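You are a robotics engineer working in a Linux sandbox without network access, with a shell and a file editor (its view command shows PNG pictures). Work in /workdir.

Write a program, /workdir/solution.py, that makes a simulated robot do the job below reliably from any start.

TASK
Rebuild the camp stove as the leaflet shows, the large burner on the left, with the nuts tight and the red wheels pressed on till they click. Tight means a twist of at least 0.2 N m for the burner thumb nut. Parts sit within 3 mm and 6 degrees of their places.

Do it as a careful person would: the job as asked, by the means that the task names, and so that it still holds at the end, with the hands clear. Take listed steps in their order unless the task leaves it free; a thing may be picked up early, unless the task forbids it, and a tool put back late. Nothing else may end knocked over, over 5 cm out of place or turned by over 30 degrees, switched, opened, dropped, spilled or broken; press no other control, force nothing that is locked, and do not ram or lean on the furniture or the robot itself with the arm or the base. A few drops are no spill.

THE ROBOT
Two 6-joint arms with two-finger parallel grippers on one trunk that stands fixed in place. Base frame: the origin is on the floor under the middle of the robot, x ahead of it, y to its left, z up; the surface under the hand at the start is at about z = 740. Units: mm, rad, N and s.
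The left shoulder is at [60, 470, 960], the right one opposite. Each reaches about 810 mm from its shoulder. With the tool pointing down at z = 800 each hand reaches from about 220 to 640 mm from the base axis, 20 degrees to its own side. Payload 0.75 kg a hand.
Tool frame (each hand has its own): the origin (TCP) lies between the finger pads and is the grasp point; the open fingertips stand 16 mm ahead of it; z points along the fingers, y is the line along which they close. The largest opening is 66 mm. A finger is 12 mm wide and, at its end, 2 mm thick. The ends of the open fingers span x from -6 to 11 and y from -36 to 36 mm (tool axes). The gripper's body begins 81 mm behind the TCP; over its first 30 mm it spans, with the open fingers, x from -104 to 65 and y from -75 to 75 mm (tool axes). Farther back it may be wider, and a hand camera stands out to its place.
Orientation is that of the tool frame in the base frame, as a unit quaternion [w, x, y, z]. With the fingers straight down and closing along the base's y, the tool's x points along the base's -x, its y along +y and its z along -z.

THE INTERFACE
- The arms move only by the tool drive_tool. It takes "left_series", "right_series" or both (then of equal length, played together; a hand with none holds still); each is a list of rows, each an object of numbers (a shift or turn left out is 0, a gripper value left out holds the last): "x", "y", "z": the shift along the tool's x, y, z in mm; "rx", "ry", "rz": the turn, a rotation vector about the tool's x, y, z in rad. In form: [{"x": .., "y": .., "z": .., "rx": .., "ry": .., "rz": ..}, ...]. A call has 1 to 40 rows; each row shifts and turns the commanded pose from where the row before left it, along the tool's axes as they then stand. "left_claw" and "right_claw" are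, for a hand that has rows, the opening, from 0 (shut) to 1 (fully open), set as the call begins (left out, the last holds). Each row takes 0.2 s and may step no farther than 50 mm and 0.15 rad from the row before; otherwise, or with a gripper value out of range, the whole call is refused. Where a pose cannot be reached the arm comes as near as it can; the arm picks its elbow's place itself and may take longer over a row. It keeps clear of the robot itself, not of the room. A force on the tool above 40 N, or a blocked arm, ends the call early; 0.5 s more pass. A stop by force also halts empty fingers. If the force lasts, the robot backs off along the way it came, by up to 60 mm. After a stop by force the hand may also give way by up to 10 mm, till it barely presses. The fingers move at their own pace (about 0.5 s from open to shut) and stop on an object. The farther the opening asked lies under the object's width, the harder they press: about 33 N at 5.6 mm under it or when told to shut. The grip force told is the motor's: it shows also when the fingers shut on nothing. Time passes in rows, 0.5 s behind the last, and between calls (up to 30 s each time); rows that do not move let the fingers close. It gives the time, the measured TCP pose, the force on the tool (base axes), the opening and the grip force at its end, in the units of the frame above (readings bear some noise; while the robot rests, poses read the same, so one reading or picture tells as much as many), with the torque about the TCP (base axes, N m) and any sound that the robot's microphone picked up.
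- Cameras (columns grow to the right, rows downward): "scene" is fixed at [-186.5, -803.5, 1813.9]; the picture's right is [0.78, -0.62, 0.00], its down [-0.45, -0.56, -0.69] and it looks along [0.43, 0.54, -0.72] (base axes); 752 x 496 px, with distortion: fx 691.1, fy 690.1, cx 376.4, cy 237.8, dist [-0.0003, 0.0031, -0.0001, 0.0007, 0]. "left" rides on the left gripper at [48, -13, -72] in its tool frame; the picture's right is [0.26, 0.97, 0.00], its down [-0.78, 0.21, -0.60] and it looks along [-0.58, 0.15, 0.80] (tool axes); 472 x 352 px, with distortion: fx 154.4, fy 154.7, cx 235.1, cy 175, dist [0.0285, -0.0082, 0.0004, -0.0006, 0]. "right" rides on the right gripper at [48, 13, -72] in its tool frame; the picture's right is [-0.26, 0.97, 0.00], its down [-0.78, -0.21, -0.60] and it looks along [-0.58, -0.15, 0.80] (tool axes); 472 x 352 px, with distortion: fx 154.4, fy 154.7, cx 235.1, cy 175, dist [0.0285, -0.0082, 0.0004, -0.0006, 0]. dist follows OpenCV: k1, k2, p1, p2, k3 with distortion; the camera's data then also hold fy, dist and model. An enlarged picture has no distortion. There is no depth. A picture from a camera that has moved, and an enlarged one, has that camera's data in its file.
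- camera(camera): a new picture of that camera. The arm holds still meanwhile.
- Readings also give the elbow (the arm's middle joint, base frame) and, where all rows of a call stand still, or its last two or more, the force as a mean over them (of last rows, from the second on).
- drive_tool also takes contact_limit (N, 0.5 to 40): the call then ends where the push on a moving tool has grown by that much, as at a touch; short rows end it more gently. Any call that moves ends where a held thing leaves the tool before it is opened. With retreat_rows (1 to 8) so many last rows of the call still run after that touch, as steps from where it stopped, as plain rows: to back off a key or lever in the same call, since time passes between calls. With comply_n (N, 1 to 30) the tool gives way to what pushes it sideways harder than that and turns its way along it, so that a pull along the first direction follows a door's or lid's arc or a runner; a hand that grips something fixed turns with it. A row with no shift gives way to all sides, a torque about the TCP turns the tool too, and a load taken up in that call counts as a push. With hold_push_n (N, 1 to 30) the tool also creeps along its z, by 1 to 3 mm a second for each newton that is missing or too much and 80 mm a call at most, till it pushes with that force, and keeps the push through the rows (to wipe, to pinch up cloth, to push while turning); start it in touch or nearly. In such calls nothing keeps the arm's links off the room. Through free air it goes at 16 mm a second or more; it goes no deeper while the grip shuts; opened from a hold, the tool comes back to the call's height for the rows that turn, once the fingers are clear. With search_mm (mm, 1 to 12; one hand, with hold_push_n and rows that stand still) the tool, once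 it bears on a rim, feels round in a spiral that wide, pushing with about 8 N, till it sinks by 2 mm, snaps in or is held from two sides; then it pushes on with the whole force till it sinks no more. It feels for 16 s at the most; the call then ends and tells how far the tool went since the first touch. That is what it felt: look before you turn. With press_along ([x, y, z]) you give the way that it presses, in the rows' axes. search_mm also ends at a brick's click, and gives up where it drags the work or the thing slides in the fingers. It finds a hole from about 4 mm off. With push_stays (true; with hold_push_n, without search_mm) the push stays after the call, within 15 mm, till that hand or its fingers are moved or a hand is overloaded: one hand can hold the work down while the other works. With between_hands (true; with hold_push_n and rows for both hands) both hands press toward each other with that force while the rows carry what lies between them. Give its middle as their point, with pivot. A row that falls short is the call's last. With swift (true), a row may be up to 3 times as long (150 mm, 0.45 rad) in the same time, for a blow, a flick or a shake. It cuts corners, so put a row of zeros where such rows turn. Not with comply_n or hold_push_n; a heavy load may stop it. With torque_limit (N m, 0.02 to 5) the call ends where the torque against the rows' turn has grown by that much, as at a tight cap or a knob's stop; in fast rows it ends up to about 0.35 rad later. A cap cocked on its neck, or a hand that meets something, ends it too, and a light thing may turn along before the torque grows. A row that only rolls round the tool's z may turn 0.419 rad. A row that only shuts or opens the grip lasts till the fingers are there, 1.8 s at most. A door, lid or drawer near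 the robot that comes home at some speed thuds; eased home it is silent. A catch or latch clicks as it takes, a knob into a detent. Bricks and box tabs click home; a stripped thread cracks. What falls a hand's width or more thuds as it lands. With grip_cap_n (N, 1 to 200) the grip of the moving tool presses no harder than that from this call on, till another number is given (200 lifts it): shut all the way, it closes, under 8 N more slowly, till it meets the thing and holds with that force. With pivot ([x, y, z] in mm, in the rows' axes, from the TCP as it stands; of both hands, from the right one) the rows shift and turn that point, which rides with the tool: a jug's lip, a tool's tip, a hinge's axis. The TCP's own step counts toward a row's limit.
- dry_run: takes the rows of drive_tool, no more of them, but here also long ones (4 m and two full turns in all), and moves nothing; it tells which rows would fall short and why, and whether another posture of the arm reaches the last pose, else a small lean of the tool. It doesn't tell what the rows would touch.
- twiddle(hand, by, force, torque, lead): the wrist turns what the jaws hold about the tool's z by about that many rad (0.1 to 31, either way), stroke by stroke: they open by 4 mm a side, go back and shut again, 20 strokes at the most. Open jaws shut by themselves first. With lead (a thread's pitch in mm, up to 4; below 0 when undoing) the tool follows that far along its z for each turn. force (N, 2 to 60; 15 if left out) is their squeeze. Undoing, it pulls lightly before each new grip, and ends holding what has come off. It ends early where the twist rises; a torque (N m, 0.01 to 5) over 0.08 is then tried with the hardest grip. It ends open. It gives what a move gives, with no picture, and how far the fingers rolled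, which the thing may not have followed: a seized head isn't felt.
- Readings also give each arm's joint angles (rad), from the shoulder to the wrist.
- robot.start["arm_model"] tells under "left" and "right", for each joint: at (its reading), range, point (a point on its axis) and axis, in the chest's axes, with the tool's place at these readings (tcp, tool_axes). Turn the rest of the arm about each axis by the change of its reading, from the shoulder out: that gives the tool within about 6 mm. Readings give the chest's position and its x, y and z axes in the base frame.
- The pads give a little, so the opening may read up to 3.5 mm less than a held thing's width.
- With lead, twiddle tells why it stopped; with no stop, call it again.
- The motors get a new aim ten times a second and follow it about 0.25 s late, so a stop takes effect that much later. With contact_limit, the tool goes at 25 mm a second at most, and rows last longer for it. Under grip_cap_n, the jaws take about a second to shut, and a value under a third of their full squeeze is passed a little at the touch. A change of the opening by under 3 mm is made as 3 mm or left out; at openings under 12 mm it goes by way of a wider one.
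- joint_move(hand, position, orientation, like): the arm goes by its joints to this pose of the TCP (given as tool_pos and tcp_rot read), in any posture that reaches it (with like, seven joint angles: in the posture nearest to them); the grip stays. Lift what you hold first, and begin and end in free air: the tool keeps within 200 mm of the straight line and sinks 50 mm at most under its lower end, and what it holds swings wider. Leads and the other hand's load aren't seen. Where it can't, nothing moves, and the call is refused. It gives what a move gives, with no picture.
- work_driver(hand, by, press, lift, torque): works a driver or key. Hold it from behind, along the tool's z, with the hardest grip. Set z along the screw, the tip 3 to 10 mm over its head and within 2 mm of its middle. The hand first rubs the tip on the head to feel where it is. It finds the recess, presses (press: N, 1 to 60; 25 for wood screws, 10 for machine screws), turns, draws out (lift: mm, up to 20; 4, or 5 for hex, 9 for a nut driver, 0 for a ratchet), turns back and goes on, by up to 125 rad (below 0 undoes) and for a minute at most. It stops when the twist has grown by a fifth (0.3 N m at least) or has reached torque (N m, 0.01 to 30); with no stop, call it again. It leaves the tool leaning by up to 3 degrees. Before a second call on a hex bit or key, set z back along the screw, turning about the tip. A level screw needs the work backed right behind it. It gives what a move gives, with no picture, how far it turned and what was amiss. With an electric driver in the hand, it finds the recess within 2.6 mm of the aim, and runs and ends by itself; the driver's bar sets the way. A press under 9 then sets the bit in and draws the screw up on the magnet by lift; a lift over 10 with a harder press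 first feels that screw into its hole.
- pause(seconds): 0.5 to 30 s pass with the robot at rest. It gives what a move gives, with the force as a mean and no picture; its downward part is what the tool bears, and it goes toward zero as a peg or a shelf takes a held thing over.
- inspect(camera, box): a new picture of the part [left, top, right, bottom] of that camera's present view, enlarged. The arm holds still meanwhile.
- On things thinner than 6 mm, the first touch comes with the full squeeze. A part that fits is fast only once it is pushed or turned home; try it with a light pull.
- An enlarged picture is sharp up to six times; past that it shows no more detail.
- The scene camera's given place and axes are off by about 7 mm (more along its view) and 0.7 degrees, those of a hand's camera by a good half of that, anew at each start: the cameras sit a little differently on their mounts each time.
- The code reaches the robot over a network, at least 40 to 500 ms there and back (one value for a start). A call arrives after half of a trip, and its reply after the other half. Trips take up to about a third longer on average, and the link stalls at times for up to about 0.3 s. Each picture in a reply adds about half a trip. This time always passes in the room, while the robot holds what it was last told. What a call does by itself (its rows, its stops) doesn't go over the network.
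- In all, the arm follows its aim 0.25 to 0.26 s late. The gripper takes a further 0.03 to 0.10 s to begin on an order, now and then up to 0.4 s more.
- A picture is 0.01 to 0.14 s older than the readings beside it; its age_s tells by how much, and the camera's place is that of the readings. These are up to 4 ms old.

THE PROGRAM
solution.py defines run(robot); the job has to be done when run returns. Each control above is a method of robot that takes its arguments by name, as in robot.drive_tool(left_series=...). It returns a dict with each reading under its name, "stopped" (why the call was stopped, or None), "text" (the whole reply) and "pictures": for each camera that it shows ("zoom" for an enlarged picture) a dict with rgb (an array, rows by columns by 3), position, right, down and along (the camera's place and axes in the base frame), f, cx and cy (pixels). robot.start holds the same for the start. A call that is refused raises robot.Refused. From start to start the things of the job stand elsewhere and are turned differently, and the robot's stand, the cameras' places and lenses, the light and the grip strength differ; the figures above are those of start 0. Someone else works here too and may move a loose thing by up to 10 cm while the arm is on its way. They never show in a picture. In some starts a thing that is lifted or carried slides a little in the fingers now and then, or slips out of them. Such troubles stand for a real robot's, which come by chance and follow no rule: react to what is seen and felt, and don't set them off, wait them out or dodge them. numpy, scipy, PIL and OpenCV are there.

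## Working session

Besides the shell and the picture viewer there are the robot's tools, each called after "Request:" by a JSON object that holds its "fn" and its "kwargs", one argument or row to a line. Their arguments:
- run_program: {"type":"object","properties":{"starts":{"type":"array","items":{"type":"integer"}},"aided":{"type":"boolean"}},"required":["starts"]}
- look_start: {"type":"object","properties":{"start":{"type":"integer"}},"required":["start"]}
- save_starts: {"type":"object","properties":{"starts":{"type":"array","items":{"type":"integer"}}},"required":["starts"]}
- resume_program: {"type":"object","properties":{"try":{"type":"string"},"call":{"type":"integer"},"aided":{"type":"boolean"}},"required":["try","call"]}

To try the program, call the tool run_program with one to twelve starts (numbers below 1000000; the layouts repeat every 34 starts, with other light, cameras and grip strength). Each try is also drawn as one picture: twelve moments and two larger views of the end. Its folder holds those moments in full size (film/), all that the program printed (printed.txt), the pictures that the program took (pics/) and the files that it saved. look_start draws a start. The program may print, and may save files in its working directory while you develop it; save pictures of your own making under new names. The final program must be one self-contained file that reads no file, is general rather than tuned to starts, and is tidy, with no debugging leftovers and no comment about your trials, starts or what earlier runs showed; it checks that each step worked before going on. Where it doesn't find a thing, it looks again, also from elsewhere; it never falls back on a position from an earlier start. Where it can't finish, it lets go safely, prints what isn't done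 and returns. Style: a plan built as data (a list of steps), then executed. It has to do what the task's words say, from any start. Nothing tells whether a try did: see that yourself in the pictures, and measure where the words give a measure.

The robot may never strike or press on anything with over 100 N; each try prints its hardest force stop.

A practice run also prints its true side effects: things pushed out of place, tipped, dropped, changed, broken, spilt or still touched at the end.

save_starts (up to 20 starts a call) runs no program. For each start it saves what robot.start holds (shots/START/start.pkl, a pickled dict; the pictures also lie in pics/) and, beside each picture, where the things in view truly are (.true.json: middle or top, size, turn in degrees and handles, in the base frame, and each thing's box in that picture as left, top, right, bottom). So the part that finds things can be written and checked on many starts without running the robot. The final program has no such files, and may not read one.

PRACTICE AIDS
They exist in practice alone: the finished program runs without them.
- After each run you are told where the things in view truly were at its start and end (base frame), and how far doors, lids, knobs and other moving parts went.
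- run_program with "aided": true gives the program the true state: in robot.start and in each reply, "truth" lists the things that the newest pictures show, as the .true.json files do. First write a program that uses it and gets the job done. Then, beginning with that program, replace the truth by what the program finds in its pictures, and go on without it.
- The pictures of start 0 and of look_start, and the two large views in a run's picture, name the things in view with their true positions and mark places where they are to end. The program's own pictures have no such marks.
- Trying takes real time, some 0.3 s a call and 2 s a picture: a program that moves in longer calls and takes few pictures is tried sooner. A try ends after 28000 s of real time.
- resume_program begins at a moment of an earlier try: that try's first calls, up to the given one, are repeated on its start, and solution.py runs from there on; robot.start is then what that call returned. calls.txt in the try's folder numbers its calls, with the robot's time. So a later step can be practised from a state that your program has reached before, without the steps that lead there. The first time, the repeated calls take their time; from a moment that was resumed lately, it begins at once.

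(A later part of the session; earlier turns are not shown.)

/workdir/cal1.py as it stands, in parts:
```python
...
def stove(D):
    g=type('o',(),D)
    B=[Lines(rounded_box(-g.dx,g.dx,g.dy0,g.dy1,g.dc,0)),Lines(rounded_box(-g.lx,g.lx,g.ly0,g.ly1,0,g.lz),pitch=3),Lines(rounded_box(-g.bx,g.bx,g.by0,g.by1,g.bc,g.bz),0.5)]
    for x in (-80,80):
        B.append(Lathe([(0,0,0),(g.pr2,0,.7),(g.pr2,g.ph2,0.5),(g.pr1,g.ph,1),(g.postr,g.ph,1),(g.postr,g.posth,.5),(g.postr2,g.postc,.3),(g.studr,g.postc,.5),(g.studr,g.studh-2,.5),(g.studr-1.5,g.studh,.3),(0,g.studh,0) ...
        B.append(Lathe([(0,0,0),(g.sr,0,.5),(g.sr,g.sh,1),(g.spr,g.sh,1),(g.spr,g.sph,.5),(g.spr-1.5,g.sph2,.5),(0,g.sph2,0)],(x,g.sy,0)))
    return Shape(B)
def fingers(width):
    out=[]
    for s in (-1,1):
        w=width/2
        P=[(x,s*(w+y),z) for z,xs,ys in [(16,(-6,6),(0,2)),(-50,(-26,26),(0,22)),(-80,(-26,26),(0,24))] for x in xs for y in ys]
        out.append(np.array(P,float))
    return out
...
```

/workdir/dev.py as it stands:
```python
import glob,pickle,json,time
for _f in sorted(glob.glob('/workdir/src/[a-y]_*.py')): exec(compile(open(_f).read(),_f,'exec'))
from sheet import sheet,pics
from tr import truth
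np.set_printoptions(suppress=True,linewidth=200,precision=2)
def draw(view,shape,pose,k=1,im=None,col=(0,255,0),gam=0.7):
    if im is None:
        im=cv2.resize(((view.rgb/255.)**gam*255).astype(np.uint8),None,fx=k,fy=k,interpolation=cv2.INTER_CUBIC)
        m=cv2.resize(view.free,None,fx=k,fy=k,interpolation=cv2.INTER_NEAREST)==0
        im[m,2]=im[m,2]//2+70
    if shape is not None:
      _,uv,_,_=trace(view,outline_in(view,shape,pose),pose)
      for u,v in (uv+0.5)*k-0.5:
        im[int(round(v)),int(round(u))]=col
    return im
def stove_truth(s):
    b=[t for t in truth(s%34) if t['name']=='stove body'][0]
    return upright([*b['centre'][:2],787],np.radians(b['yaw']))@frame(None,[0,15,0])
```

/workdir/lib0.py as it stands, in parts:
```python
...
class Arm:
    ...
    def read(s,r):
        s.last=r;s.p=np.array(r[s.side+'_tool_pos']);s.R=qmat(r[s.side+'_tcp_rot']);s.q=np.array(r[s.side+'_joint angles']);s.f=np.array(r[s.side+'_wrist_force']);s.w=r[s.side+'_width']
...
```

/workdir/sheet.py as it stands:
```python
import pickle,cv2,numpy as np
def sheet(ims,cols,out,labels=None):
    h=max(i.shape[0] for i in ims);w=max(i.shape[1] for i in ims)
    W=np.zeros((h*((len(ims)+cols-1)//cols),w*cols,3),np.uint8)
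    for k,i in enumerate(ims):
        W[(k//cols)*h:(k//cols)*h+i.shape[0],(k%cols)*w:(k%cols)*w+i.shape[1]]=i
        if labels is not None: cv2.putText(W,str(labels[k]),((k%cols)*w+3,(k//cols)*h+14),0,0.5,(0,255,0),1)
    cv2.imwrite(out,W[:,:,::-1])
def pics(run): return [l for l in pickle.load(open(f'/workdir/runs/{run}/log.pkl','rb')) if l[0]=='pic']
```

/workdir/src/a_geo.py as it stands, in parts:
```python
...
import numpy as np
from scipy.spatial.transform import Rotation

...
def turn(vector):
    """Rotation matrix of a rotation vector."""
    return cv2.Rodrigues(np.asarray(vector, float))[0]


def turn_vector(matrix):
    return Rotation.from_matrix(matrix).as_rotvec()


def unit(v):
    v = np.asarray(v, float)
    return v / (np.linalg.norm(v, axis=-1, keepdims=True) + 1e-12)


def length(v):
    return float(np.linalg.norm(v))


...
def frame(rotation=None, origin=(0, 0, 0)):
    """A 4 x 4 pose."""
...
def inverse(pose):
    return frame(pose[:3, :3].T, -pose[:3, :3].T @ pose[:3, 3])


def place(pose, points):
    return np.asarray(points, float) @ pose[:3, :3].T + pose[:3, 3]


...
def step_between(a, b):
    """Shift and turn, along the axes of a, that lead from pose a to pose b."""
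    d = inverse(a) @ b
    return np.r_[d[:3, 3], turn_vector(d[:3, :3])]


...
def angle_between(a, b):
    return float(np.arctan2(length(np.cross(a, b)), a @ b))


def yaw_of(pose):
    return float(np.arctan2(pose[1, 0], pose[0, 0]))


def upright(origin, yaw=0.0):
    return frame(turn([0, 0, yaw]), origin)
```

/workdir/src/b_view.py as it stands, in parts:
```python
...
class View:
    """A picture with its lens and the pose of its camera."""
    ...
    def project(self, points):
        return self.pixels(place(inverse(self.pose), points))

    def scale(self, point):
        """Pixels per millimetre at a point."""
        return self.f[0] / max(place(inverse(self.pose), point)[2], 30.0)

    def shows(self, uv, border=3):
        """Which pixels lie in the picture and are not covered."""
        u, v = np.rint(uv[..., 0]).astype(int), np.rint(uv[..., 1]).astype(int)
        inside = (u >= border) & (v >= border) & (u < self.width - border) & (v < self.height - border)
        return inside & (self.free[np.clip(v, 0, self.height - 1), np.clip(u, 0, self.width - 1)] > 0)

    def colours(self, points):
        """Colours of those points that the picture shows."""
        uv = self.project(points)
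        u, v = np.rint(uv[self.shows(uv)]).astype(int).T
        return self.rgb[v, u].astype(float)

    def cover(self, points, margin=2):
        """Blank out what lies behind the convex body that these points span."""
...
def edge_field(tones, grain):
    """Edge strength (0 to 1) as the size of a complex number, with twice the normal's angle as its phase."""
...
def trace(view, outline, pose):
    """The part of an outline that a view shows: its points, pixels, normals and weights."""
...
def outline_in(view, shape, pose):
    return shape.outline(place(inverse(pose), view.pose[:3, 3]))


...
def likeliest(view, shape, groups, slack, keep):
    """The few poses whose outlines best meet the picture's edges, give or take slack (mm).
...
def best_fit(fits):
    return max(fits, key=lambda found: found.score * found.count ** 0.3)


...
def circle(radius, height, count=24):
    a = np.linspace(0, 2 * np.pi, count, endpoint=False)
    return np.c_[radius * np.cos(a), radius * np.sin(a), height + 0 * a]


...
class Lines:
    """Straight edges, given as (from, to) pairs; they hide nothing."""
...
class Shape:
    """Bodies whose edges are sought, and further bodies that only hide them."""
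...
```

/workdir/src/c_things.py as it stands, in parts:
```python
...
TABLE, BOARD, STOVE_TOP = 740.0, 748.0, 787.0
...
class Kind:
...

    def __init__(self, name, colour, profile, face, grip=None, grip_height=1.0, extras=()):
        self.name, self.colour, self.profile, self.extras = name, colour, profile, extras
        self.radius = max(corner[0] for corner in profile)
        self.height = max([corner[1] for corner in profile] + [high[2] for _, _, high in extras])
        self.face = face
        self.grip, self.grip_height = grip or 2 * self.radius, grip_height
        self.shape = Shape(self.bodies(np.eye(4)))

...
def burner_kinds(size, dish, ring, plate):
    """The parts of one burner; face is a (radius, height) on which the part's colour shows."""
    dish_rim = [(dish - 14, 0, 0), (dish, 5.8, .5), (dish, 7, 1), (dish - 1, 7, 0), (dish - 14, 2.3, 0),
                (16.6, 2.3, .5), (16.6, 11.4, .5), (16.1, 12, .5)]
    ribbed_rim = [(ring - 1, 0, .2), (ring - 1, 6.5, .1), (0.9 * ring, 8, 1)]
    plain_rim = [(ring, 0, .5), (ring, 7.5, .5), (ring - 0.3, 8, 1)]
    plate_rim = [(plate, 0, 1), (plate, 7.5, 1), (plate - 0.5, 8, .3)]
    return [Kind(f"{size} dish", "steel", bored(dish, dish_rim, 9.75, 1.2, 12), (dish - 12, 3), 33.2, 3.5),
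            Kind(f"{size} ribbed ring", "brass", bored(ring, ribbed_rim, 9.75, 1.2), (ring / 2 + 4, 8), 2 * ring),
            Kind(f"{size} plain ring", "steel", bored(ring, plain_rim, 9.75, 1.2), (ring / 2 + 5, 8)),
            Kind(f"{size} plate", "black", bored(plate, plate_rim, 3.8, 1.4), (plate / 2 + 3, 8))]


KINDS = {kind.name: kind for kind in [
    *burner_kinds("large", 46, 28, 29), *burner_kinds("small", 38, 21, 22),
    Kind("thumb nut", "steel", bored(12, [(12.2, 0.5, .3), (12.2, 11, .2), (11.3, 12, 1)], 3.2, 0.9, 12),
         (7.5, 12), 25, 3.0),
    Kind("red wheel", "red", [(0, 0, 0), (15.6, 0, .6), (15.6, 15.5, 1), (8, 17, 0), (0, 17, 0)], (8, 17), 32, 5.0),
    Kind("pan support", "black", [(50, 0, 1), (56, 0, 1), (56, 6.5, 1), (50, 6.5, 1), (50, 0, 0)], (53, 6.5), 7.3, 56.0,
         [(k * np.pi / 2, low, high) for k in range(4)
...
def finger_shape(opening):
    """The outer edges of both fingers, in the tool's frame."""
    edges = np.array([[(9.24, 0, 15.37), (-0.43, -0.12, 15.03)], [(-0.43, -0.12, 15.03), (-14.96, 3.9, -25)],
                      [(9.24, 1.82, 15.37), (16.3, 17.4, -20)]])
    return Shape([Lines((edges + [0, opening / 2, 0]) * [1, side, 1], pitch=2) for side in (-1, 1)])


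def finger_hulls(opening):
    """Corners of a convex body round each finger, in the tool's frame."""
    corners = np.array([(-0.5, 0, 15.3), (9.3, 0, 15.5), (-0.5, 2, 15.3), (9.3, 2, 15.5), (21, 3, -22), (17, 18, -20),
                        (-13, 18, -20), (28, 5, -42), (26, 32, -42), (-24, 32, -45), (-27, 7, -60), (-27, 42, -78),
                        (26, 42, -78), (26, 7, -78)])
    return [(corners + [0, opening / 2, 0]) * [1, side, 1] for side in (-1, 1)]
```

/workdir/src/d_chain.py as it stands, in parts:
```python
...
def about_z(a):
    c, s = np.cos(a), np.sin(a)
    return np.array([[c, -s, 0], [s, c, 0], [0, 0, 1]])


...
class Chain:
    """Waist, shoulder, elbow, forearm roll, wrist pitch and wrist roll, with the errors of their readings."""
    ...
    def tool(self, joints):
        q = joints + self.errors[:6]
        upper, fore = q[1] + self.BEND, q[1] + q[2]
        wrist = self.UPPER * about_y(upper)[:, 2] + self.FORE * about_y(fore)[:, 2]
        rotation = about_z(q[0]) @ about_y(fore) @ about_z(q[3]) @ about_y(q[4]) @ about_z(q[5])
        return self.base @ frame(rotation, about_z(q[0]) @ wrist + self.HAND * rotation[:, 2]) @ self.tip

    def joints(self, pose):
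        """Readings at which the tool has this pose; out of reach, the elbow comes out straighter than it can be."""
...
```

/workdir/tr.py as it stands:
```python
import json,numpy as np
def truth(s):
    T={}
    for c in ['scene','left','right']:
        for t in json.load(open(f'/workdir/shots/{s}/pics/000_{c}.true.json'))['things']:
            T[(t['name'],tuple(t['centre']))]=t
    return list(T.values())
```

```bash
cd /workdir && sed -i 's/^from scipy.spatial.transform import Rotation/from scipy.optimize import least_squares\nfrom scipy.spatial.transform import Rotation/' src/a_geo.py && cat > src/e_arm.py <<'E'


# ---------------------------------------------------------------- moving and looking

class Trouble(Exception):
    """A step did not work out."""


def straight(start, end, pace, swing=0.12):
    """Poses along the straight way from start to end, at most pace (mm) and swing (rad) apart."""
    shift, spin = end[:3, 3] - start[:3, 3], turn_vector(end[:3, :3] @ start[:3, :3].T)
    count = int(np.ceil(max(length(shift) / pace, length(spin) / swing, 1)))
    return [frame(turn(spin * k / count) @ start[:3, :3], start[:3, 3] + shift * k / count)
            for k in range(1, count + 1)]


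class Arm:
    """One arm with its hand and camera. Poses are true poses, as far as the calibration goes."""

    CAMERAS = {"left": frame(turn([-0.5439, -0.41837, 1.26417]), [48.3, -12.9, -72.1]),
               "right": frame(turn([-0.44808, -0.58243, 1.75928]), [48.3, 12.9, -72.1])}
    ERROR_SPREAD = np.array([.03, .03, .03, .06, .06, .06, 20, 20, 6, .012, .012, .02, .7, .7, .7, .004, .004, .004])
    FULL_OPENING = 66.0

    def __init__(self, robot, side):
        self.robot, self.side = robot, side
        self.shoulder = np.add(robot.start["chest position"], robot.start["arm_model"][side]["point"][1])
        self.told = self.chain = Chain(self.shoulder)
        self.mount = self.CAMERAS[side]
        self.sightings = []
        self.take(robot.start)
        self.learnt = np.zeros((2, 6))
        self.command = self.q + self.play(self.q).mean(0)
        self.travel = np.zeros(6)

    def take(self, reply):
        w, x, y, z = reply[f"{self.side}_tcp_rot"]
        self.q = self.told.joints(frame(Rotation.from_quat([x, y, z, w]).as_matrix(), reply[f"{self.side}_tool_pos"]))
        self.opening = reply[f"{self.side}_width"]
        self.force, self.torque = (np.array(reply[f"{self.side}_{name}"]) for name in ("wrist_force", "torque"))

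    @property
    def pose(self):
        return self.chain.tool(self.q)

    def play(self, q):
        """How far each joint's command has to lead its reading, when the joint turns up and when it turns down."""
        lever = (np.sin(q[1] + Chain.BEND) + np.sin(q[1] + q[2])) / 2
        return self.learnt + 1e-3 * np.array([[3, -2, 6, 3, 5, 4], [-3, -8 - 45 * lever, -12, -3, -5, -4]])

    def send(self, commands, opening=None, rest=2, **options):
        """Drive through these joint commands, then rest for some rows. Gives the reply's text."""
        rows = []
        for command in commands:
            start = self.command
            step = step_between(self.told.tool(start), self.told.tool(command))
            count = int(np.ceil(max(length(step[:3]) / 44, length(step[3:]) / 0.135, 1)))
            for k in range(1, count + 1):
                before, self.command = self.command, start + (command - start) * k / count
                step = step_between(self.told.tool(before), self.told.tool(self.command))
                rows.append(dict(zip(("x", "y", "z", "rx", "ry", "rz"), step.tolist())))
        rows += [{"x": 0.0}] * rest
        if opening is not None:
            options[f"{self.side}_claw"] = float(np.clip(opening / self.FULL_OPENING, 0, 1))
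        text = ""
        for first in range(0, len(rows), 40):
            reply = self.robot.drive_tool(**{f"{self.side}_series": rows[first:first + 40]}, **options)
            self.take(reply)
            text += reply["text"]
            if reply["stopped"]:
                self.command = self.q.copy()
                raise Trouble(f"the {self.side} arm stopped: {reply['stopped']}")
        return text

    def commands(self, poses, push=np.zeros(6)):
        """Joint commands that take the tool through these poses, with the joints' play taken up first."""
        out, before, lead = [], self.q, self.command - self.q
        for pose in poses:
            q = self.chain.joints(pose)
            if q[2] < 0.3 or q[1] > 1.215:
                raise Trouble(f"out of the {self.side} arm's reach")
            change, play = q - before, self.play(q)
            moving = np.abs(change) > 4e-4
            lead = np.where(moving, np.where(change > 0, play[0], play[1]), lead)
            self.travel = np.where(moving, np.where(self.travel * change > 0, self.travel, 0) + change, self.travel)
            if not out:
                out.append(before + lead)
            out.append(q + lead)
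            before = q
        return out

    def follow(self, poses, free=True, **options):
        """Move through the poses; in free air, learn from where the joints come to rest."""
        self.travel = np.zeros(6)
        text = self.send(self.commands(poses), **options)
        if free:
            miss = self.command - self.q - self.play(self.q)
            went = np.array([self.travel > 0.004, self.travel < -0.004])
            self.learnt += np.clip((miss * went).sum(0), -0.02, 0.02) * np.where(went, 0.7, 0.3)
        return text

    def go(self, *poses, pace=40.0, **options):
        """Move straight to each pose in turn."""
        way = [self.pose]
        for pose in poses:
            way += straight(way[-1], pose, pace)
        return self.follow(way[1:], **options)

    def grip(self, opening, **options):
        return self.send([], opening=opening, rest=3, **options)

    def look(self, points=None):
        """A picture from the hand's camera; an enlarged one round the points, if any are given."""
        box = None if points is None else self.box_round(points)
        if box is None:
            picture = self.robot.camera(camera=self.side)["pictures"][self.side]
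        else:
            picture = self.robot.inspect(camera=self.side, box=box)["pictures"]["zoom"]
        return self.view_of(picture)

    def view_of(self, picture):
        view = View(picture)
        view.q, view.opening = self.told.joints(view.told @ inverse(self.CAMERAS[self.side])), self.opening
        self.mask(view)
        return view

    def mask(self, view):
        """Set the view's pose by the present calibration and blank out the fingers."""
        view.tool = self.chain.tool(view.q)
        view.pose = view.tool @ self.mount
        view.free[:] = 1
        for hull in finger_hulls(view.opening):
            view.cover(place(view.tool, hull), 1.5 * view.f[0] / 154)

    def box_round(self, points):
        lens = View(self.robot.start["pictures"][self.side])
        lens.pose = self.pose @ self.mount
        uv = np.clip(lens.project(points), 0, [lens.width - 1, lens.height - 1])
        size = max(np.ptp(uv[:, 0]), np.ptp(uv[:, 1]) * lens.width / lens.height, 78) / lens.width
        if size > 0.7:
            return None
        half = size * np.array([lens.width, lens.height]) / 2
        middle = np.clip((uv.min(0) + uv.max(0)) / 2, half, [lens.width - 1, lens.height - 1] - half)
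        return np.rint(np.r_[middle - half, middle + half]).astype(int).tolist()

    def find_fingers(self, views):
        """Find how the camera sits on the hand from views of the fingers at different openings."""
        sights = []
        for view in views:
            bare = copy.copy(view)
            bare.pose, bare.free = self.CAMERAS[self.side], np.ones_like(view.free)
            sights.append((bare, finger_shape(view.opening)))
        found = best_fit([fit(sights, frame(None, [x, y, 0]), [4, 4, 4, .005, .005, .005], 3, np.eye(4))
                          for x in (-6, 0, 6) for y in (-4, 0, 4)])
        if found.score > 0.5:
            self.mount = inverse(found.pose) @ self.CAMERAS[self.side]
        return found.score > 0.5

    def calibrate(self, stove):
        """Fit the errors of the readings to the sightings of the stove. Gives each sighting's misfit."""
        wanted = []
        for view, local, cov in self.sightings:
            rotation, lever = local[:3, :3], np.cross(np.eye(3), local[:3, 3])
            carry = np.block([[rotation, lever @ rotation], [np.zeros((3, 3)), rotation]])
            cov = 6 * carry @ cov @ carry.T + np.diag([.5, .5, .5, .002, .002, .002]) ** 2
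            wanted.append((view.q, stove @ inverse(local), np.linalg.cholesky(np.linalg.inv(cov)).T))

        def misfits(errors):
            chain = Chain(self.shoulder, errors * self.ERROR_SPREAD)
            return np.array([weight @ step_between(seen, chain.tool(q) @ self.mount) for q, seen, weight in wanted])

        def softened(errors):
            miss = misfits(errors)
            return np.r_[(miss / (1 + (miss ** 2).sum(1, keepdims=True) / 25) ** 0.25).ravel(), errors]

        errors = least_squares(softened, self.chain.errors / self.ERROR_SPREAD, method="lm", xtol=1e-4).x
        self.chain = Chain(self.shoulder, errors * self.ERROR_SPREAD)
        return np.linalg.norm(misfits(errors), axis=1)
E
sed -i '1s/.*/import copy\n\nimport cv2/' src/a_geo.py
cat > /tmp/t.py <<'E'
import sys;sys.path.insert(0,'/workdir')
from dev import *
S=Shape(STOVE_BODIES)
class R: pass
def wide(v,W,ang):
    P=[v.pose@frame(turn([a,b,c]))@inverse(v.pose)@W for a in np.arange(-ang,ang+.01,.025) for b in np.arange(-ang,ang+.01,.025) for c in np.arange(-ang,ang+.01,.05)]
    return best_fit([fit([(v,S)],p,[15,15,15,.08,.08,.08],7) for p in likeliest(v,S,[P],7,5)])
for n in (4,6,8,10,12,14,19,25,30,32):
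    r=R();r.start=pickle.load(open(f'shots/{n}/start.pkl','rb'));L=pics(f'009_start{n}');W=stove_truth(n)
    for side in ('left','right'):
        a=Arm(r,side);V=[]
        def mk(l): a.opening=l[7];return a.view_of(l[3])
        C=[mk(l) for l in L if l[1]==side and l[2]=='cal']
        t0=time.time();ok=a.find_fingers(C[2::2]);m1=step_between(Arm.CAMERAS[side],a.mount)
        a.find_fingers([mk(l) for l in L if l[1]==side and l[2]=='finger'][1:]);m2=step_between(Arm.CAMERAS[side],a.mount)
        sc=[]
        for k,v in enumerate(C[1::2]+[mk(l) for l in L if l[1]==side and l[2]=='survey' and l[3]['f']>200]):
            a.mask(v)
            if len(trace(v,outline_in(v,S,W),W)[0])<250: continue
            f=wide(v,W,.15 if k==0 else .1 if k<3 else .025)
            sc.append(f.score)
            if f.score>.45: a.sightings.append((v,inverse(v.pose)@f.pose,f.cov));mis=a.calibrate(W)
        print(n,side,ok,(m1-m2)[:3],'sc',np.round(sc,2),'mis',mis.round(1),(a.chain.errors[:6]*1e3).round(0),a.chain.errors[6:9].round(0),round(time.time()-t0,1))
E
python3 /tmp/t.py
```

```text
4 left True [0.17 0.02 0.43] sc [0.85 0.83 0.83 0.89 0.85] mis [0.8 0.8 0.4 0.7 0.6] [-18.   1.   0.  71.   7.  -1.] [ 4. -2. -1.] 2.9
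4 right True [-0.23  0.01  0.72] sc [0.82 0.83 0.77 0.73 0.74 0.8  0.8  0.82 0.8  0.83] mis [0.5 0.5 0.6 0.8 0.3 0.6 0.4 0.3 0.6 0.8] [  8.  -5.  10. -33.  -2.  52.] [ 3.  2. -1.] 4.9
6 left True [-0.1  -0.22  1.14] sc [0.77 0.74 0.71 0.68 0.73 0.71 0.77 0.77] mis [0.7 0.4 0.7 0.4 1.2 1.3 1.1 0.6] [-11.  -1.  -5.  29.  -0. -48.] [ 2.  1. -0.] 3.8
6 right True [-0.22  0.01  0.25] sc [0.87 0.86 0.9  0.83 0.79 0.81 0.84 0.86] mis [0.4 0.5 0.8 0.5 0.5 0.7 0.6 0.7] [-11.  -0.  -8.  43.  32.  22.] [ 3.  0. -1.] 3.5
8 left True [ 0.39 -0.25  0.52] sc [0.84 0.78 0.87 0.78 0.78 0.86 0.81] mis [0.5 0.6 0.6 0.5 0.4 0.5 0.5] [-17.   4.  -9.  83.  27.  75.] [ 4. -5. -1.] 3.5
8 right True [-0.29 -0.44  0.87] sc [0.8  0.79 0.8  0.76 0.8  0.75 0.82 0.8 ] mis [0.6 1.1 0.3 1.2 0.5 0.5 0.4 0.6] [-13. -10. -10.  54.  32. -39.] [ 4. -2. -2.] 3.6
10 left True [ 0.61 -0.42  1.35] sc [0.8  0.79 0.74 0.71 0.68 0.7  0.78 0.83] mis [0.8 0.8 0.6 0.3 0.6 0.7 0.9 0.7] [ -0.  -5. -11.  -9.  46. -25.] [ 8.  1. -1.] 3.9
10 right True [-0.14 -0.33  1.06] sc [0.8  0.8  0.78 0.71 0.72 0.68 0.76 0.77] mis [0.5 1.3 0.9 0.6 0.8 0.8 0.9 0.6] [ -1.  -0.  -2.  -2. -12. -29.] [-3.  1. -1.] 3.8
12 left True [ 0.34 -0.23  0.88] sc [0.84 0.82 0.83 0.75 0.76 0.83 0.8 ] mis [0.7 0.6 0.5 0.6 1.5 0.8 0.7] [-4. -5. -2.  4. -6. 40.] [ 1.  2. -1.] 3.7
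12 right True [-0.14 -0.16  0.84] sc [0.87 0.84 0.81 0.77 0.77 0.83 0.64 0.87 0.87 0.87] mis [ 0.4  0.6  0.7  1.1  0.7  0.5 17.1  0.4  0.5  0.7] [-19. -10.   9.  77. -20. -32.] [-3. -2. -1.] 4.9
14 left True [ 0.49 -0.3   0.97] sc [0.72 0.79 0.73 0.71 0.69 0.69 0.77 0.74] mis [2.1 1.  0.3 0.7 0.6 0.5 0.6 0.5] [  6.   1.  -8. -27. -10.  15.] [-4.  2. -0.] 3.8
14 right True [ 0.08 -0.15  0.77] sc [0.81 0.8  0.82 0.76 0.74 0.74 0.8  0.81] mis [0.6 0.8 0.4 0.4 0.6 0.8 1.2 0.6] [ -4.  -8.  -2.  19. -19. -52.] [-4.  0. -2.] 3.9
19 left True [ 0.17 -0.15  0.48] sc [0.87 0.8  0.77 0.76 0.84 0.85 0.83] mis [0.6 1.3 0.8 0.6 1.  0.3 0.7] [  6.  -5. -12. -30.  -4. -50.] [-4.  1. -1.] 3.1
19 right True [ 0.08 -0.34  0.9 ] sc [0.83 0.81 0.77 0.76 0.8  0.78 0.86 0.86 0.82 0.81] mis [1.  0.5 0.5 1.1 0.8 0.6 0.2 0.6 0.4 0.4] [ 10.  -1.  -1. -41. -28.  28.] [-5.  2. -0.] 4.1
25 left True [ 0.46 -0.23  1.24] sc [0.81 0.78 0.72 0.75 0.73 0.71 0.82 0.8 ] mis [0.8 0.7 0.5 0.7 1.7 1.3 1.2 0.5] [  7.  -6.  -8. -38.  57.  27.] [10.  1. -1.] 3.4
25 right True [-0.69  0.1   0.16] sc [0.85 0.81 0.83 0.86] mis [0.9 1.  0.4 0.5] [ 10.   6.  -7. -40. -14.  16.] [-2.  1. -3.] 2.0
30 left True [ 0.1  -0.    0.25] sc [0.83 0.84 0.84] mis [0.6 0.2 0.6] [  6.   2. -12. -52.  14.  -7.] [ 5.  6. -2.] 1.8
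30 right True [-0.34  0.02  0.4 ] sc [0.89 0.83 0.82 0.83 0.82 0.83 0.87 0.9  0.91] mis [0.3 0.8 0.3 0.7 0.6 0.4 0.5 0.4 0.4] [ -5.  -9.   0.   1. -11. -11.] [-4.  4. -1.] 4.5
32 left True [ 0.18 -0.17  0.86] sc [0.85 0.75 0.84 0.75 0.74 0.8  0.82 0.83] mis [0.4 0.6 0.6 0.7 0.8 0.9 0.6 0.6] [  3.  -7.   2. -16.  14.  40.] [ 4.  1. -1.] 4.1
32 right True [ 0.08 -0.28  1.1 ] sc [0.84 0.85 0.8  0.76 0.8  0.84 0.84 0.83] mis [0.6 0.6 0.7 0.7 0.9 0.8 0.7 0.9] [ 12.  -4.   7. -58.  16. -26.] [ 5.  3. -1.] 3.9
```

```bash
cd /workdir && cat > mkcache.py <<'E'
from dev import *
S=Shape(STOVE_BODIES)
class R: pass
def wide(v,W,ang):
    P=[v.pose@frame(turn([a,b,c]))@inverse(v.pose)@W for a in np.arange(-ang,ang+.01,.025) for b in np.arange(-ang,ang+.01,.025) for c in np.arange(-ang,ang+.01,.05)]
    return best_fit([fit([(v,S)],p,[15,15,15,.08,.08,.08],7) for p in likeliest(v,S,[P],7,5)])
out={}
for n in (4,6,8,10,12,14,19,25,30,32):
    r=R();r.start=pickle.load(open(f'shots/{n}/start.pkl','rb'));L=pics(f'009_start{n}');W=stove_truth(n);out[n]=[]
    for side in ('left','right'):
        a=Arm(r,side)
        def mk(l): a.opening=l[7];return a.view_of(l[3])
        a.find_fingers([mk(l) for l in L if l[1]==side and l[2]=='finger'][1:])
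        C=[mk(l) for l in L if l[1]==side and l[2]=='cal'][1::2];SV=[l for l in L if l[1]==side and l[2]=='survey' and l[3]['f']>200];white=[]
        for k,v in enumerate(C+[mk(l) for l in SV]):
            a.mask(v)
            if len(trace(v,outline_in(v,S,W),W)[0])<250: continue
            f=wide(v,W,.15 if k==0 else .1 if k<3 else .025)
            if f.score>.45: a.sightings.append((v,inverse(v.pose)@f.pose,f.cov));mis=a.calibrate(W);white+=list(v.colours(place(f.pose,[(x,y,0) for x in(-60,-50,-40,40,50,60) for y in(-105,-90,-75)])))
        for l in SV:
            v=mk(l);out[n].append((l[3],v.pose,v.free,np.median(white,0),side))
pickle.dump(out,open('/tmp/survey.pkl','wb'))
E
python3 mkcache.py && cat > /tmp/t.py <<'E'
import sys;sys.path.insert(0,'/workdir')
from dev import *
NM={'large burner dish':'large dish','small burner dish':'small dish','large burner plate':'large plate','small burner plate':'small plate','burner thumb nut':'thumb nut','gas control wheel':'red wheel'}
D=pickle.load(open('/tmp/survey.pkl','rb'));C={}
for n,L in D.items():
    print(n,L[0][3],L[-1][3],end=' ')
    for pic,pose,free,white,side in L:
        v=View(pic);v.pose=pose;v.free=free
        for t in truth(n):
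            k=KINDS.get(NM.get(t['name'],t['name']));c=np.array(t['centre'])
            if k is None: continue
            col=v.colours(c-[0,0,k.height/2]+circle(*k.face))
            if len(col)==24: C.setdefault(k.colour,[]).append(np.median(col,0)/white)
            col=v.colours(c*[1,1,0]+circle(k.radius+12,t['foot_top_z'][0]))
            if len(col)==24 and t['tilt']==0 and k.radius<35: C.setdefault('table' if t['foot_top_z'][0]<744 else 'wood',[]).append(np.median(col,0)/white)
im=np.full((700,1400,3),255,np.uint8)
cols=dict(steel=(128,128,128),brass=(220,180,0),black=(0,0,0),red=(255,0,0),table=(0,160,160),wood=(160,80,200));print()
for k,c in C.items():
    c=np.log(np.array(c)+.01);f=np.c_[c[:,0]-c[:,1],c[:,2]-c[:,1],c[:,1]];print(k,len(c),*np.percentile(f,[1,10,50,90,99],0).T)
    for a,b,l in f:
        cv2.circle(im,(int(150+a*350),int(150-b*350)),2,cols[k],-1);cv2.circle(im,(int(1300+l*220),int(150-b*350)),2,cols[k],-1)
cv2.imwrite('/tmp/a.png',im[:,:,::-1])
E
python3 /tmp/t.py
```

```text
4 [221. 196. 151.] [176. 156. 118.] 6 [191.  173.5 137. ] [190. 172. 135.] 8 [192.5 167.5 127. ] [226. 201. 146.] 10 [179.5 160.  125. ] [206.5 176.5 136. ] 12 [204.5 175.  137. ] [174.  147.5 115. ] 14 [214.5 191.  150. ] [198. 175. 134.] 19 [243. 211. 162.] [193. 172. 130.] 25 [252. 226. 173.] [237.  211.  161.5] 30 [235. 199. 158.] [214.5 189.  151. ] 32 [204. 178. 139.] [217. 195. 151.] 
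brass 127 [-0.09  0.08  0.19  0.24  0.26] [-0.96 -0.85 -0.73 -0.57 -0.23] [-1.06 -0.85 -0.27  0.16  0.34]
wood 141 [-0.08  0.11  0.13  0.15  0.16] [-0.19 -0.16 -0.12 -0.04  0.08] [-0.74 -0.55 -0.37 -0.24 -0.17]
steel 159 [-0.14 -0.1  -0.03 -0.    0.02] [0.01 0.07 0.13 0.19 0.27] [-0.97 -0.76 -0.28  0.2   0.39]
red 25 [0.39 0.45 0.81 1.06 1.11] [-0.11 -0.    0.09  0.15  0.17] [-1.65 -1.42 -1.05 -0.61 -0.42]
black 80 [-0.06 -0.05 -0.03 -0.01  0.02] [0.05 0.12 0.15 0.18 0.19] [-1.67 -1.4  -1.16 -0.98 -0.91]
table 51 [-0.1  -0.09 -0.08 -0.06 -0.01] [0.07 0.1  0.13 0.15 0.16] [-0.77 -0.62 -0.49 -0.39 -0.3 ]
```

View /tmp/a.png

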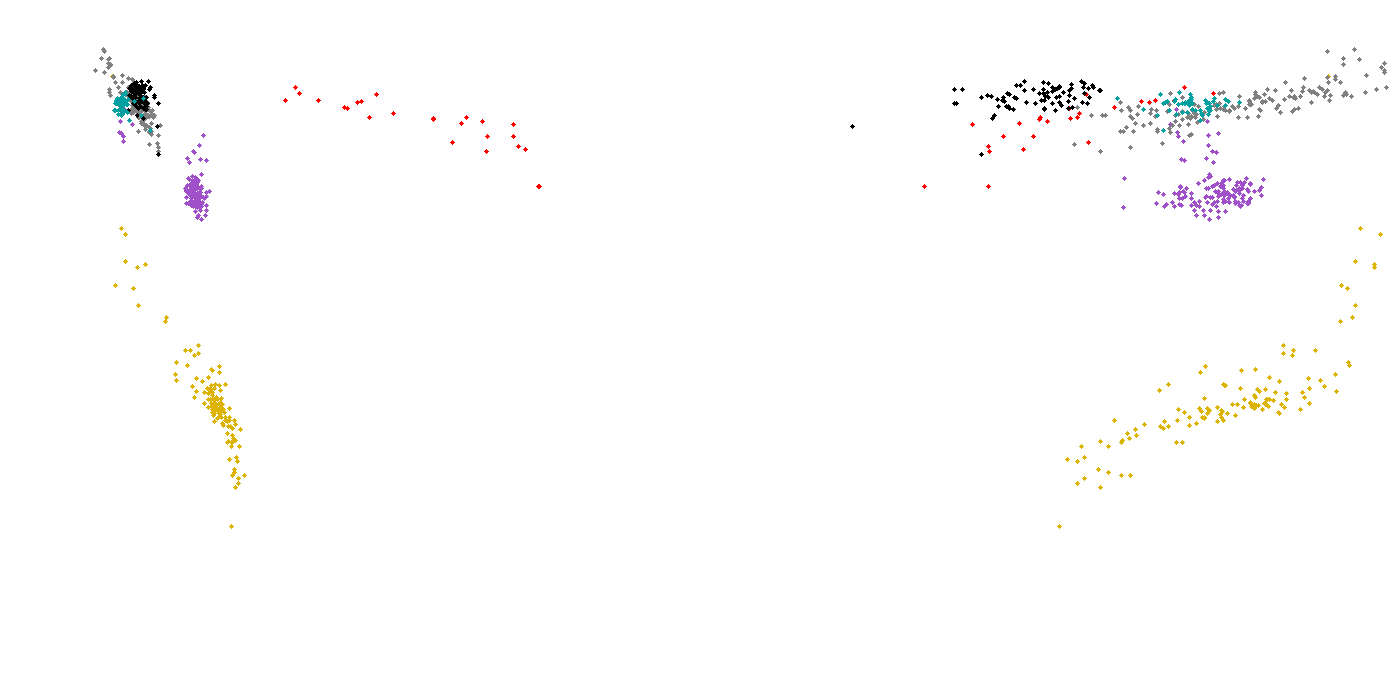

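```bash
cd /workdir && cat >> src/c_things.py <<'E'


STOVE_HULL = np.array([(x, y, z) for x in (-160, 160) for y in (-118, 88) for z in (0, TABLE - STOVE_TOP)], float)
STOVE_PAINT = np.array([(x, y, 0) for x in (-60, -50, -40, 40, 50, 60) for y in (-105, -90, -75)], float)

# The leaflet's frame lies in the middle of its lower edge; it leans back along x.
LEAFLET_CORNERS = np.array([(0, 212, 0), (0, -212, 0), (151, -212, 261.5), (151, 212, 261.5)], float)
LEAFLET_SHAPE = Shape([Lines(list(zip(LEAFLET_CORNERS, np.roll(LEAFLET_CORNERS, 1, 0))), pitch=8)])


def tint(colours, paint):
    """Redness, blueness and brightness of colours, measured against the stove's paint."""
    red, green, blue = np.moveaxis(np.log(colours / paint + 0.01), -1, 0)
    return red - green, blue - green, green


def looks(name, colours, paint):
    """How well (0 to 1) colours agree with a material."""
    red, blue, bright = tint(colours, paint)
    above = lambda value, limit, soft=0.04: np.clip(0.5 + (value - limit) / (2 * soft), 0, 1)
    grey = above(-red, -0.09) * above(blue, -0.05)
    return {"red": above(red, 0.30) * above(blue, -0.3), "brass": above(-blue, 0.28, 0.08) * above(-red, -0.4),
            "steel": grey * above(bright, -1.1, 0.15), "black": grey * above(-bright, 0.72, 0.15),
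            "wood": above(red, 0.04, 0.02) * above(-blue, -0.02, 0.02)}[name]
E
cat > src/f_find.py <<'E'


# ---------------------------------------------------------------- finding parts

class Part:
    """A part that has been seen somewhere."""

    def __init__(self, kind, pose, score=1.0):
        self.kind, self.pose, self.score = kind, pose, score

    @property
    def middle(self):
        return place(self.pose, [0, 0, self.kind.height / 2])

    def overlaps(self, other):
        return length((self.middle - other.middle)[:2]) < 0.8 * (self.kind.radius + other.kind.radius)


class Plan:
    """A grid on a level plane, onto which pictures are laid."""

    def __init__(self, low, high, height, pitch):
        self.low, self.pitch = np.array(low, float), pitch
        x, y = np.mgrid[low[0]:high[0]:pitch, low[1]:high[1]:pitch]
        self.points = np.stack([x, y, height + 0 * x], -1)

    def lay(self, view, image):
        """The picture as seen from above, and where it is valid."""
        uv = view.project(self.points).astype(np.float32)
        down = unit(view.pose[:3, 3] - self.points)[..., 2]
        soft = 0.4 * self.pitch * view.scale(self.points[view.shows(uv)].mean(0)) if view.shows(uv).any() else 1
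        flat = cv2.remap(cv2.GaussianBlur(image, (0, 0), soft), uv[..., 0], uv[..., 1], cv2.INTER_LINEAR)
        return flat, view.shows(uv) & (down > 0.45)

    def cells(self, points):
        index = np.rint((np.asarray(points)[..., :2] - self.low) / self.pitch).astype(int)
        return tuple(np.moveaxis(np.clip(index, 0, np.subtract(self.points.shape[:2], 1)), -1, 0))


def ring_kernel(radius, width):
    """Weights that answer to edges running round a circle, as in edge_field."""
    half = int(radius + 2.5 * width) + 1
    rows, columns = np.mgrid[-half:half + 1, -half:half + 1]
    ring = np.exp(-0.5 * ((np.hypot(rows, columns) - radius) / width) ** 2)
    return (ring / ring.sum() * np.exp(2j * np.arctan2(rows, columns))).astype(np.complex64)


def round_spots(view, kinds, plan, count):
    """For each kind, the places where the view shows circles of its size and a face of its colour."""
    tones, valid = plan.lay(view, view.tones)
    if valid.sum() < 300:
        return []
    rows, columns = (slice(index.min(), index.max() + 1) for index in np.nonzero(valid))
    tones, valid, points = tones[rows, columns], valid[rows, columns], plan.points[rows, columns]
    field = edge_field(tones, 0.7 * view.grain) * cv2.erode(valid.astype(np.uint8), np.ones((3, 3)))
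    spots = []
    for kind in kinds:
        answer = 0
        for radius, weight in kind.circles:
            kernel = ring_kernel(radius / plan.pitch, (0.5 + 0.03 * radius) / plan.pitch + 0.3)
            answer = answer + weight * sum(cv2.filter2D(part(field).astype(np.float32), -1, part(kernel),
                                                        borderType=cv2.BORDER_CONSTANT) for part in (np.real, np.imag))
        colour = (looks(kind.colour, np.maximum(tones ** 2 - 4, 0), view.paint) * valid).astype(np.float32)
        answer = answer * (0.15 + cv2.filter2D(colour, -1, np.abs(ring_kernel(kind.face[0] / plan.pitch, 1.0))))
        peaks = (answer == cv2.dilate(answer, np.ones((9, 9)))) & (answer > 0.04)
        order = np.argsort(-answer[peaks])[:count]
        for score, point in zip(answer[peaks][order], points[peaks][order]):
            ray = (point - view.pose[:3, 3]) / (point[2] - view.pose[2, 3])
            top = point + ray * (kind.face[1] - 8)
            spots.append(Part(kind, upright(top - kind.face[1] * UP), score))
    return spots


def share_shown(view, part):
    return view.shows(view.project(place(part.pose, part.kind.hull()))).mean()


def examine(views, guess, spread, enough=0.55):
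    """Fit a part near a guess. Its score tells how well outline and colour agree with the pictures."""
    kind = guess.kind
    merit = lambda view: (share_shown(view, guess) ** 3 * view.scale(guess.middle)
                          * unit(view.pose[:3, 3] - guess.middle)[2])
    views = [view for view in sorted(views, key=merit, reverse=True)[:3] if share_shown(view, guess) > 0.5]
    if not views:
        return Part(kind, guess.pose, 0.0)
    sights = [(view, kind.shape) for view in views]
    blur = min(1 + 0.06 * kind.radius, 3.0)
    spreads = [spread, spread, 5, .2, .2, .2]
    middle = frame(None, [0, 0, kind.height / 2])
    yaws = np.arange(8) * np.pi / 16 if kind.extras else [0.0]
    found = best_fit([fit(sights, guess.pose @ upright((0, 0, 0), yaw), spreads, blur) for yaw in yaws])
    if found.score < enough:
        start = frame(about_z(yaw_of(found.pose)), guess.pose[:3, 3]) @ middle
        tipped = [start @ frame(turn(axis)) @ inverse(middle) for axis in circle(min(0.5, 7 / kind.radius), 0, 5)]
        found = best_fit([found] + [fit(sights, pose, spreads, blur) for pose in tipped])
    faces = [(view, view.colours(place(found.pose, circle(*kind.face)))) for view in views]
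    colour = [looks(kind.colour, face, view.paint).mean() for view, face in faces if len(face)]
    return Part(kind, found.pose, found.score * min(1.0, 0.2 + 1.2 * np.mean(colour)) if colour else 0.0)


def find_parts(views, wanted, plan, others=()):
    """Find up to the wanted number of parts of each kind, away from the other parts."""
    spots = sorted((spot for view in views for spot in round_spots(view, list(wanted), plan, 4)),
                   key=lambda spot: -spot.score)
    tried, found = [], []
    for spot in spots:
        same = [other for other in tried if other.kind is spot.kind]
        sure = [part for part in found if part.score > 0.5]
        if (len(same) < wanted[spot.kind] + 4 and all(length(spot.middle - other.middle) > 9 for other in same)
                and sum(part.kind is spot.kind for part in sure) < wanted[spot.kind]
                and not any(spot.overlaps(part) for part in others)
                and not any(spot.overlaps(part) and part.kind is spot.kind for part in sure)):
            tried.append(spot)
            found.append(examine(views, spot, 5))
    chosen = []
    for part in sorted(found, key=lambda part: -part.score * part.kind.radius ** 0.15):
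        if (part.score > 0.25 and sum(other.kind is part.kind for other in chosen) < wanted[part.kind]
                and not any(part.overlaps(other) for other in [*chosen, *others])):
            chosen.append(part)
    return chosen
E
python3 - <<'E'
s=open('/workdir/src/c_things.py').read()
s=s.replace("""        self.face = face
""","""        self.face = face
        self.circles = [(radius, 1 / len(circles)) for radius in circles]
""").replace("def __init__(self, name, colour, profile, face, grip=None","def __init__(self, name, colour, profile, face, circles, grip=None")
s=s.replace("(dish - 12, 3), 33.2, 3.5)","(dish - 12, 6), (dish, dish, 10), 33.2, 3.5)").replace("(ring / 2 + 4, 8), 2 * ring)","(ring / 2 + 4, 8), (ring - 1.5, 10))")
s=s.replace("(ring / 2 + 5, 8))","(ring / 2 + 5, 8), (ring, ring, 10))").replace("(plate / 2 + 3, 8))","(plate / 2 + 3, 8), (plate,))")
s=s.replace("(7.5, 12), 25, 3.0)","(7.5, 12), (11.5, 11.5, 3.6), 25, 3.0)").replace("(8, 17), 32, 5.0)","(8, 16), (15.6,), 32, 5.0)").replace("(53, 6.5), 7.3","(53, 6.5), (50, 56), 7.3")
open('/workdir/src/c_things.py','w').write(s)
E
cat > tfind.py <<'E'
from dev import *
import sys
NM={'large burner dish':'large dish','small burner dish':'small dish','large burner plate':'large plate','small burner plate':'small plate','burner thumb nut':'thumb nut','gas control wheel':'red wheel'}
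D=pickle.load(open('/tmp/survey.pkl','rb'))
want={k:2 if any(w in n for w in('ribbed','nut','wheel','support')) else 1 for n,k in KINDS.items()}
for n,L in D.items():
    if len(sys.argv)>1 and str(n) not in sys.argv[1:]: continue
    V=[];W=stove_truth(n)
    for pic,pose,free,white,side in L:
        v=View(pic);v.pose=pose;v.free=free.copy();v.paint=white;v.cover(place(W,STOVE_HULL));V.append(v)
    t0=time.time();P=find_parts(V,want,Plan((200,-680),(850,680),752,1.5));out=[];used=set()
    for t in truth(n):
        k=KINDS.get(NM.get(t['name'],t['name']));c=np.array(t['centre'])
        if k is None: continue
        m=[p for p in P if p.kind is k and length(p.middle-c)<20]
        if not m: out.append(f"MISS {k.name} {c} tilt {t['tilt']} {examine(V,Part(k,upright(c-[0,0,k.height/2])),5).score:.2f}");continue
        p=m[0];used.add(id(p));tl=np.degrees(angle_between(p.pose[:3,2],UP))
        if p.score<.4 or length(p.middle-c)>4 or abs(tl-t['tilt'])>5: out.append(f"{k.name} {p.score:.2f} {(p.middle-c).round(0)} tilt {tl:.0f}/{t['tilt']}")
    print(n,len(P),round(time.time()-t0,1),out,'EXTRA',[(p.kind.name,p.middle.round(),round(p.score,2)) for p in P if id(p) not in used])
E
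python3 tfind.py
```

```text
4 16 5.6 ['small ribbed ring 0.69 [ 0. -0. -1.] tilt 5/0', 'thumb nut 0.66 [ 0. -0. -0.] tilt 8/0'] EXTRA [('red wheel', array([ 309., -541.,  757.]), 0.71)]
6 16 6.2 ['thumb nut 0.52 [2. 0. 0.] tilt 6/0'] EXTRA [('red wheel', array([ 350., -361.,  758.]), 0.83)]
8 16 6.4 ['thumb nut 0.67 [-1.  0.  0.] tilt 6/0'] EXTRA [('thumb nut', array([ 441., -357.,  754.]), 0.75)]
10 16 6.9 ['thumb nut 0.58 [ 1. -0.  1.] tilt 6/0', 'thumb nut 0.71 [-0. -0.  0.] tilt 8/0'] EXTRA [('red wheel', array([ 407., -408.,  757.]), 0.76)]
12 16 6.8 ['thumb nut 0.64 [ 3. -0.  1.] tilt 7/0', 'red wheel 0.62 [ 1.  5. -8.] tilt 18/20', 'thumb nut 0.77 [-2. -1. -1.] tilt 6/0'] EXTRA [('red wheel', array([ 307., -491.,  754.]), 0.78)]
14 16 7.5 ['small plate 0.62 [ 2. -1. -4.] tilt 20/21', 'thumb nut 0.73 [ 1. -0.  0.] tilt 9/0'] EXTRA [('red wheel', array([ 480., -427.,  757.]), 0.8)]
19 16 6.5 ['thumb nut 0.76 [ 0. -1. -1.] tilt 5/0'] EXTRA [('red wheel', array([ 319., -465.,  748.]), 0.78)]
25 16 6.9 ['MISS pan support [741. 488. 778.] tilt 5 0.00', 'thumb nut 0.61 [-3. -3.  9.] tilt 9/0'] EXTRA [('red wheel', array([ 396., -379.,  749.]), 0.7), ('pan support', array([251.,  94., 777.]), 0.25)]
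30 16 6.6 ['large plate 0.73 [ 4.  1. -1.] tilt 14/14', 'small plain ring 0.82 [-2. -0. -4.] tilt 1/0', 'thumb nut 0.55 [ 4.  0. -1.] tilt 29/31'] EXTRA [('red wheel', array([ 396., -568.,  750.]), 0.71)]
32 16 5.6 ['thumb nut 0.65 [ 0. -0.  1.] tilt 6/0', 'red wheel 0.60 [ 0.  0. -0.] tilt 20/29', 'thumb nut 0.64 [ 0. -1. -2.] tilt 20/26'] EXTRA [('red wheel', array([ 299., -393.,  756.]), 0.81)]
```

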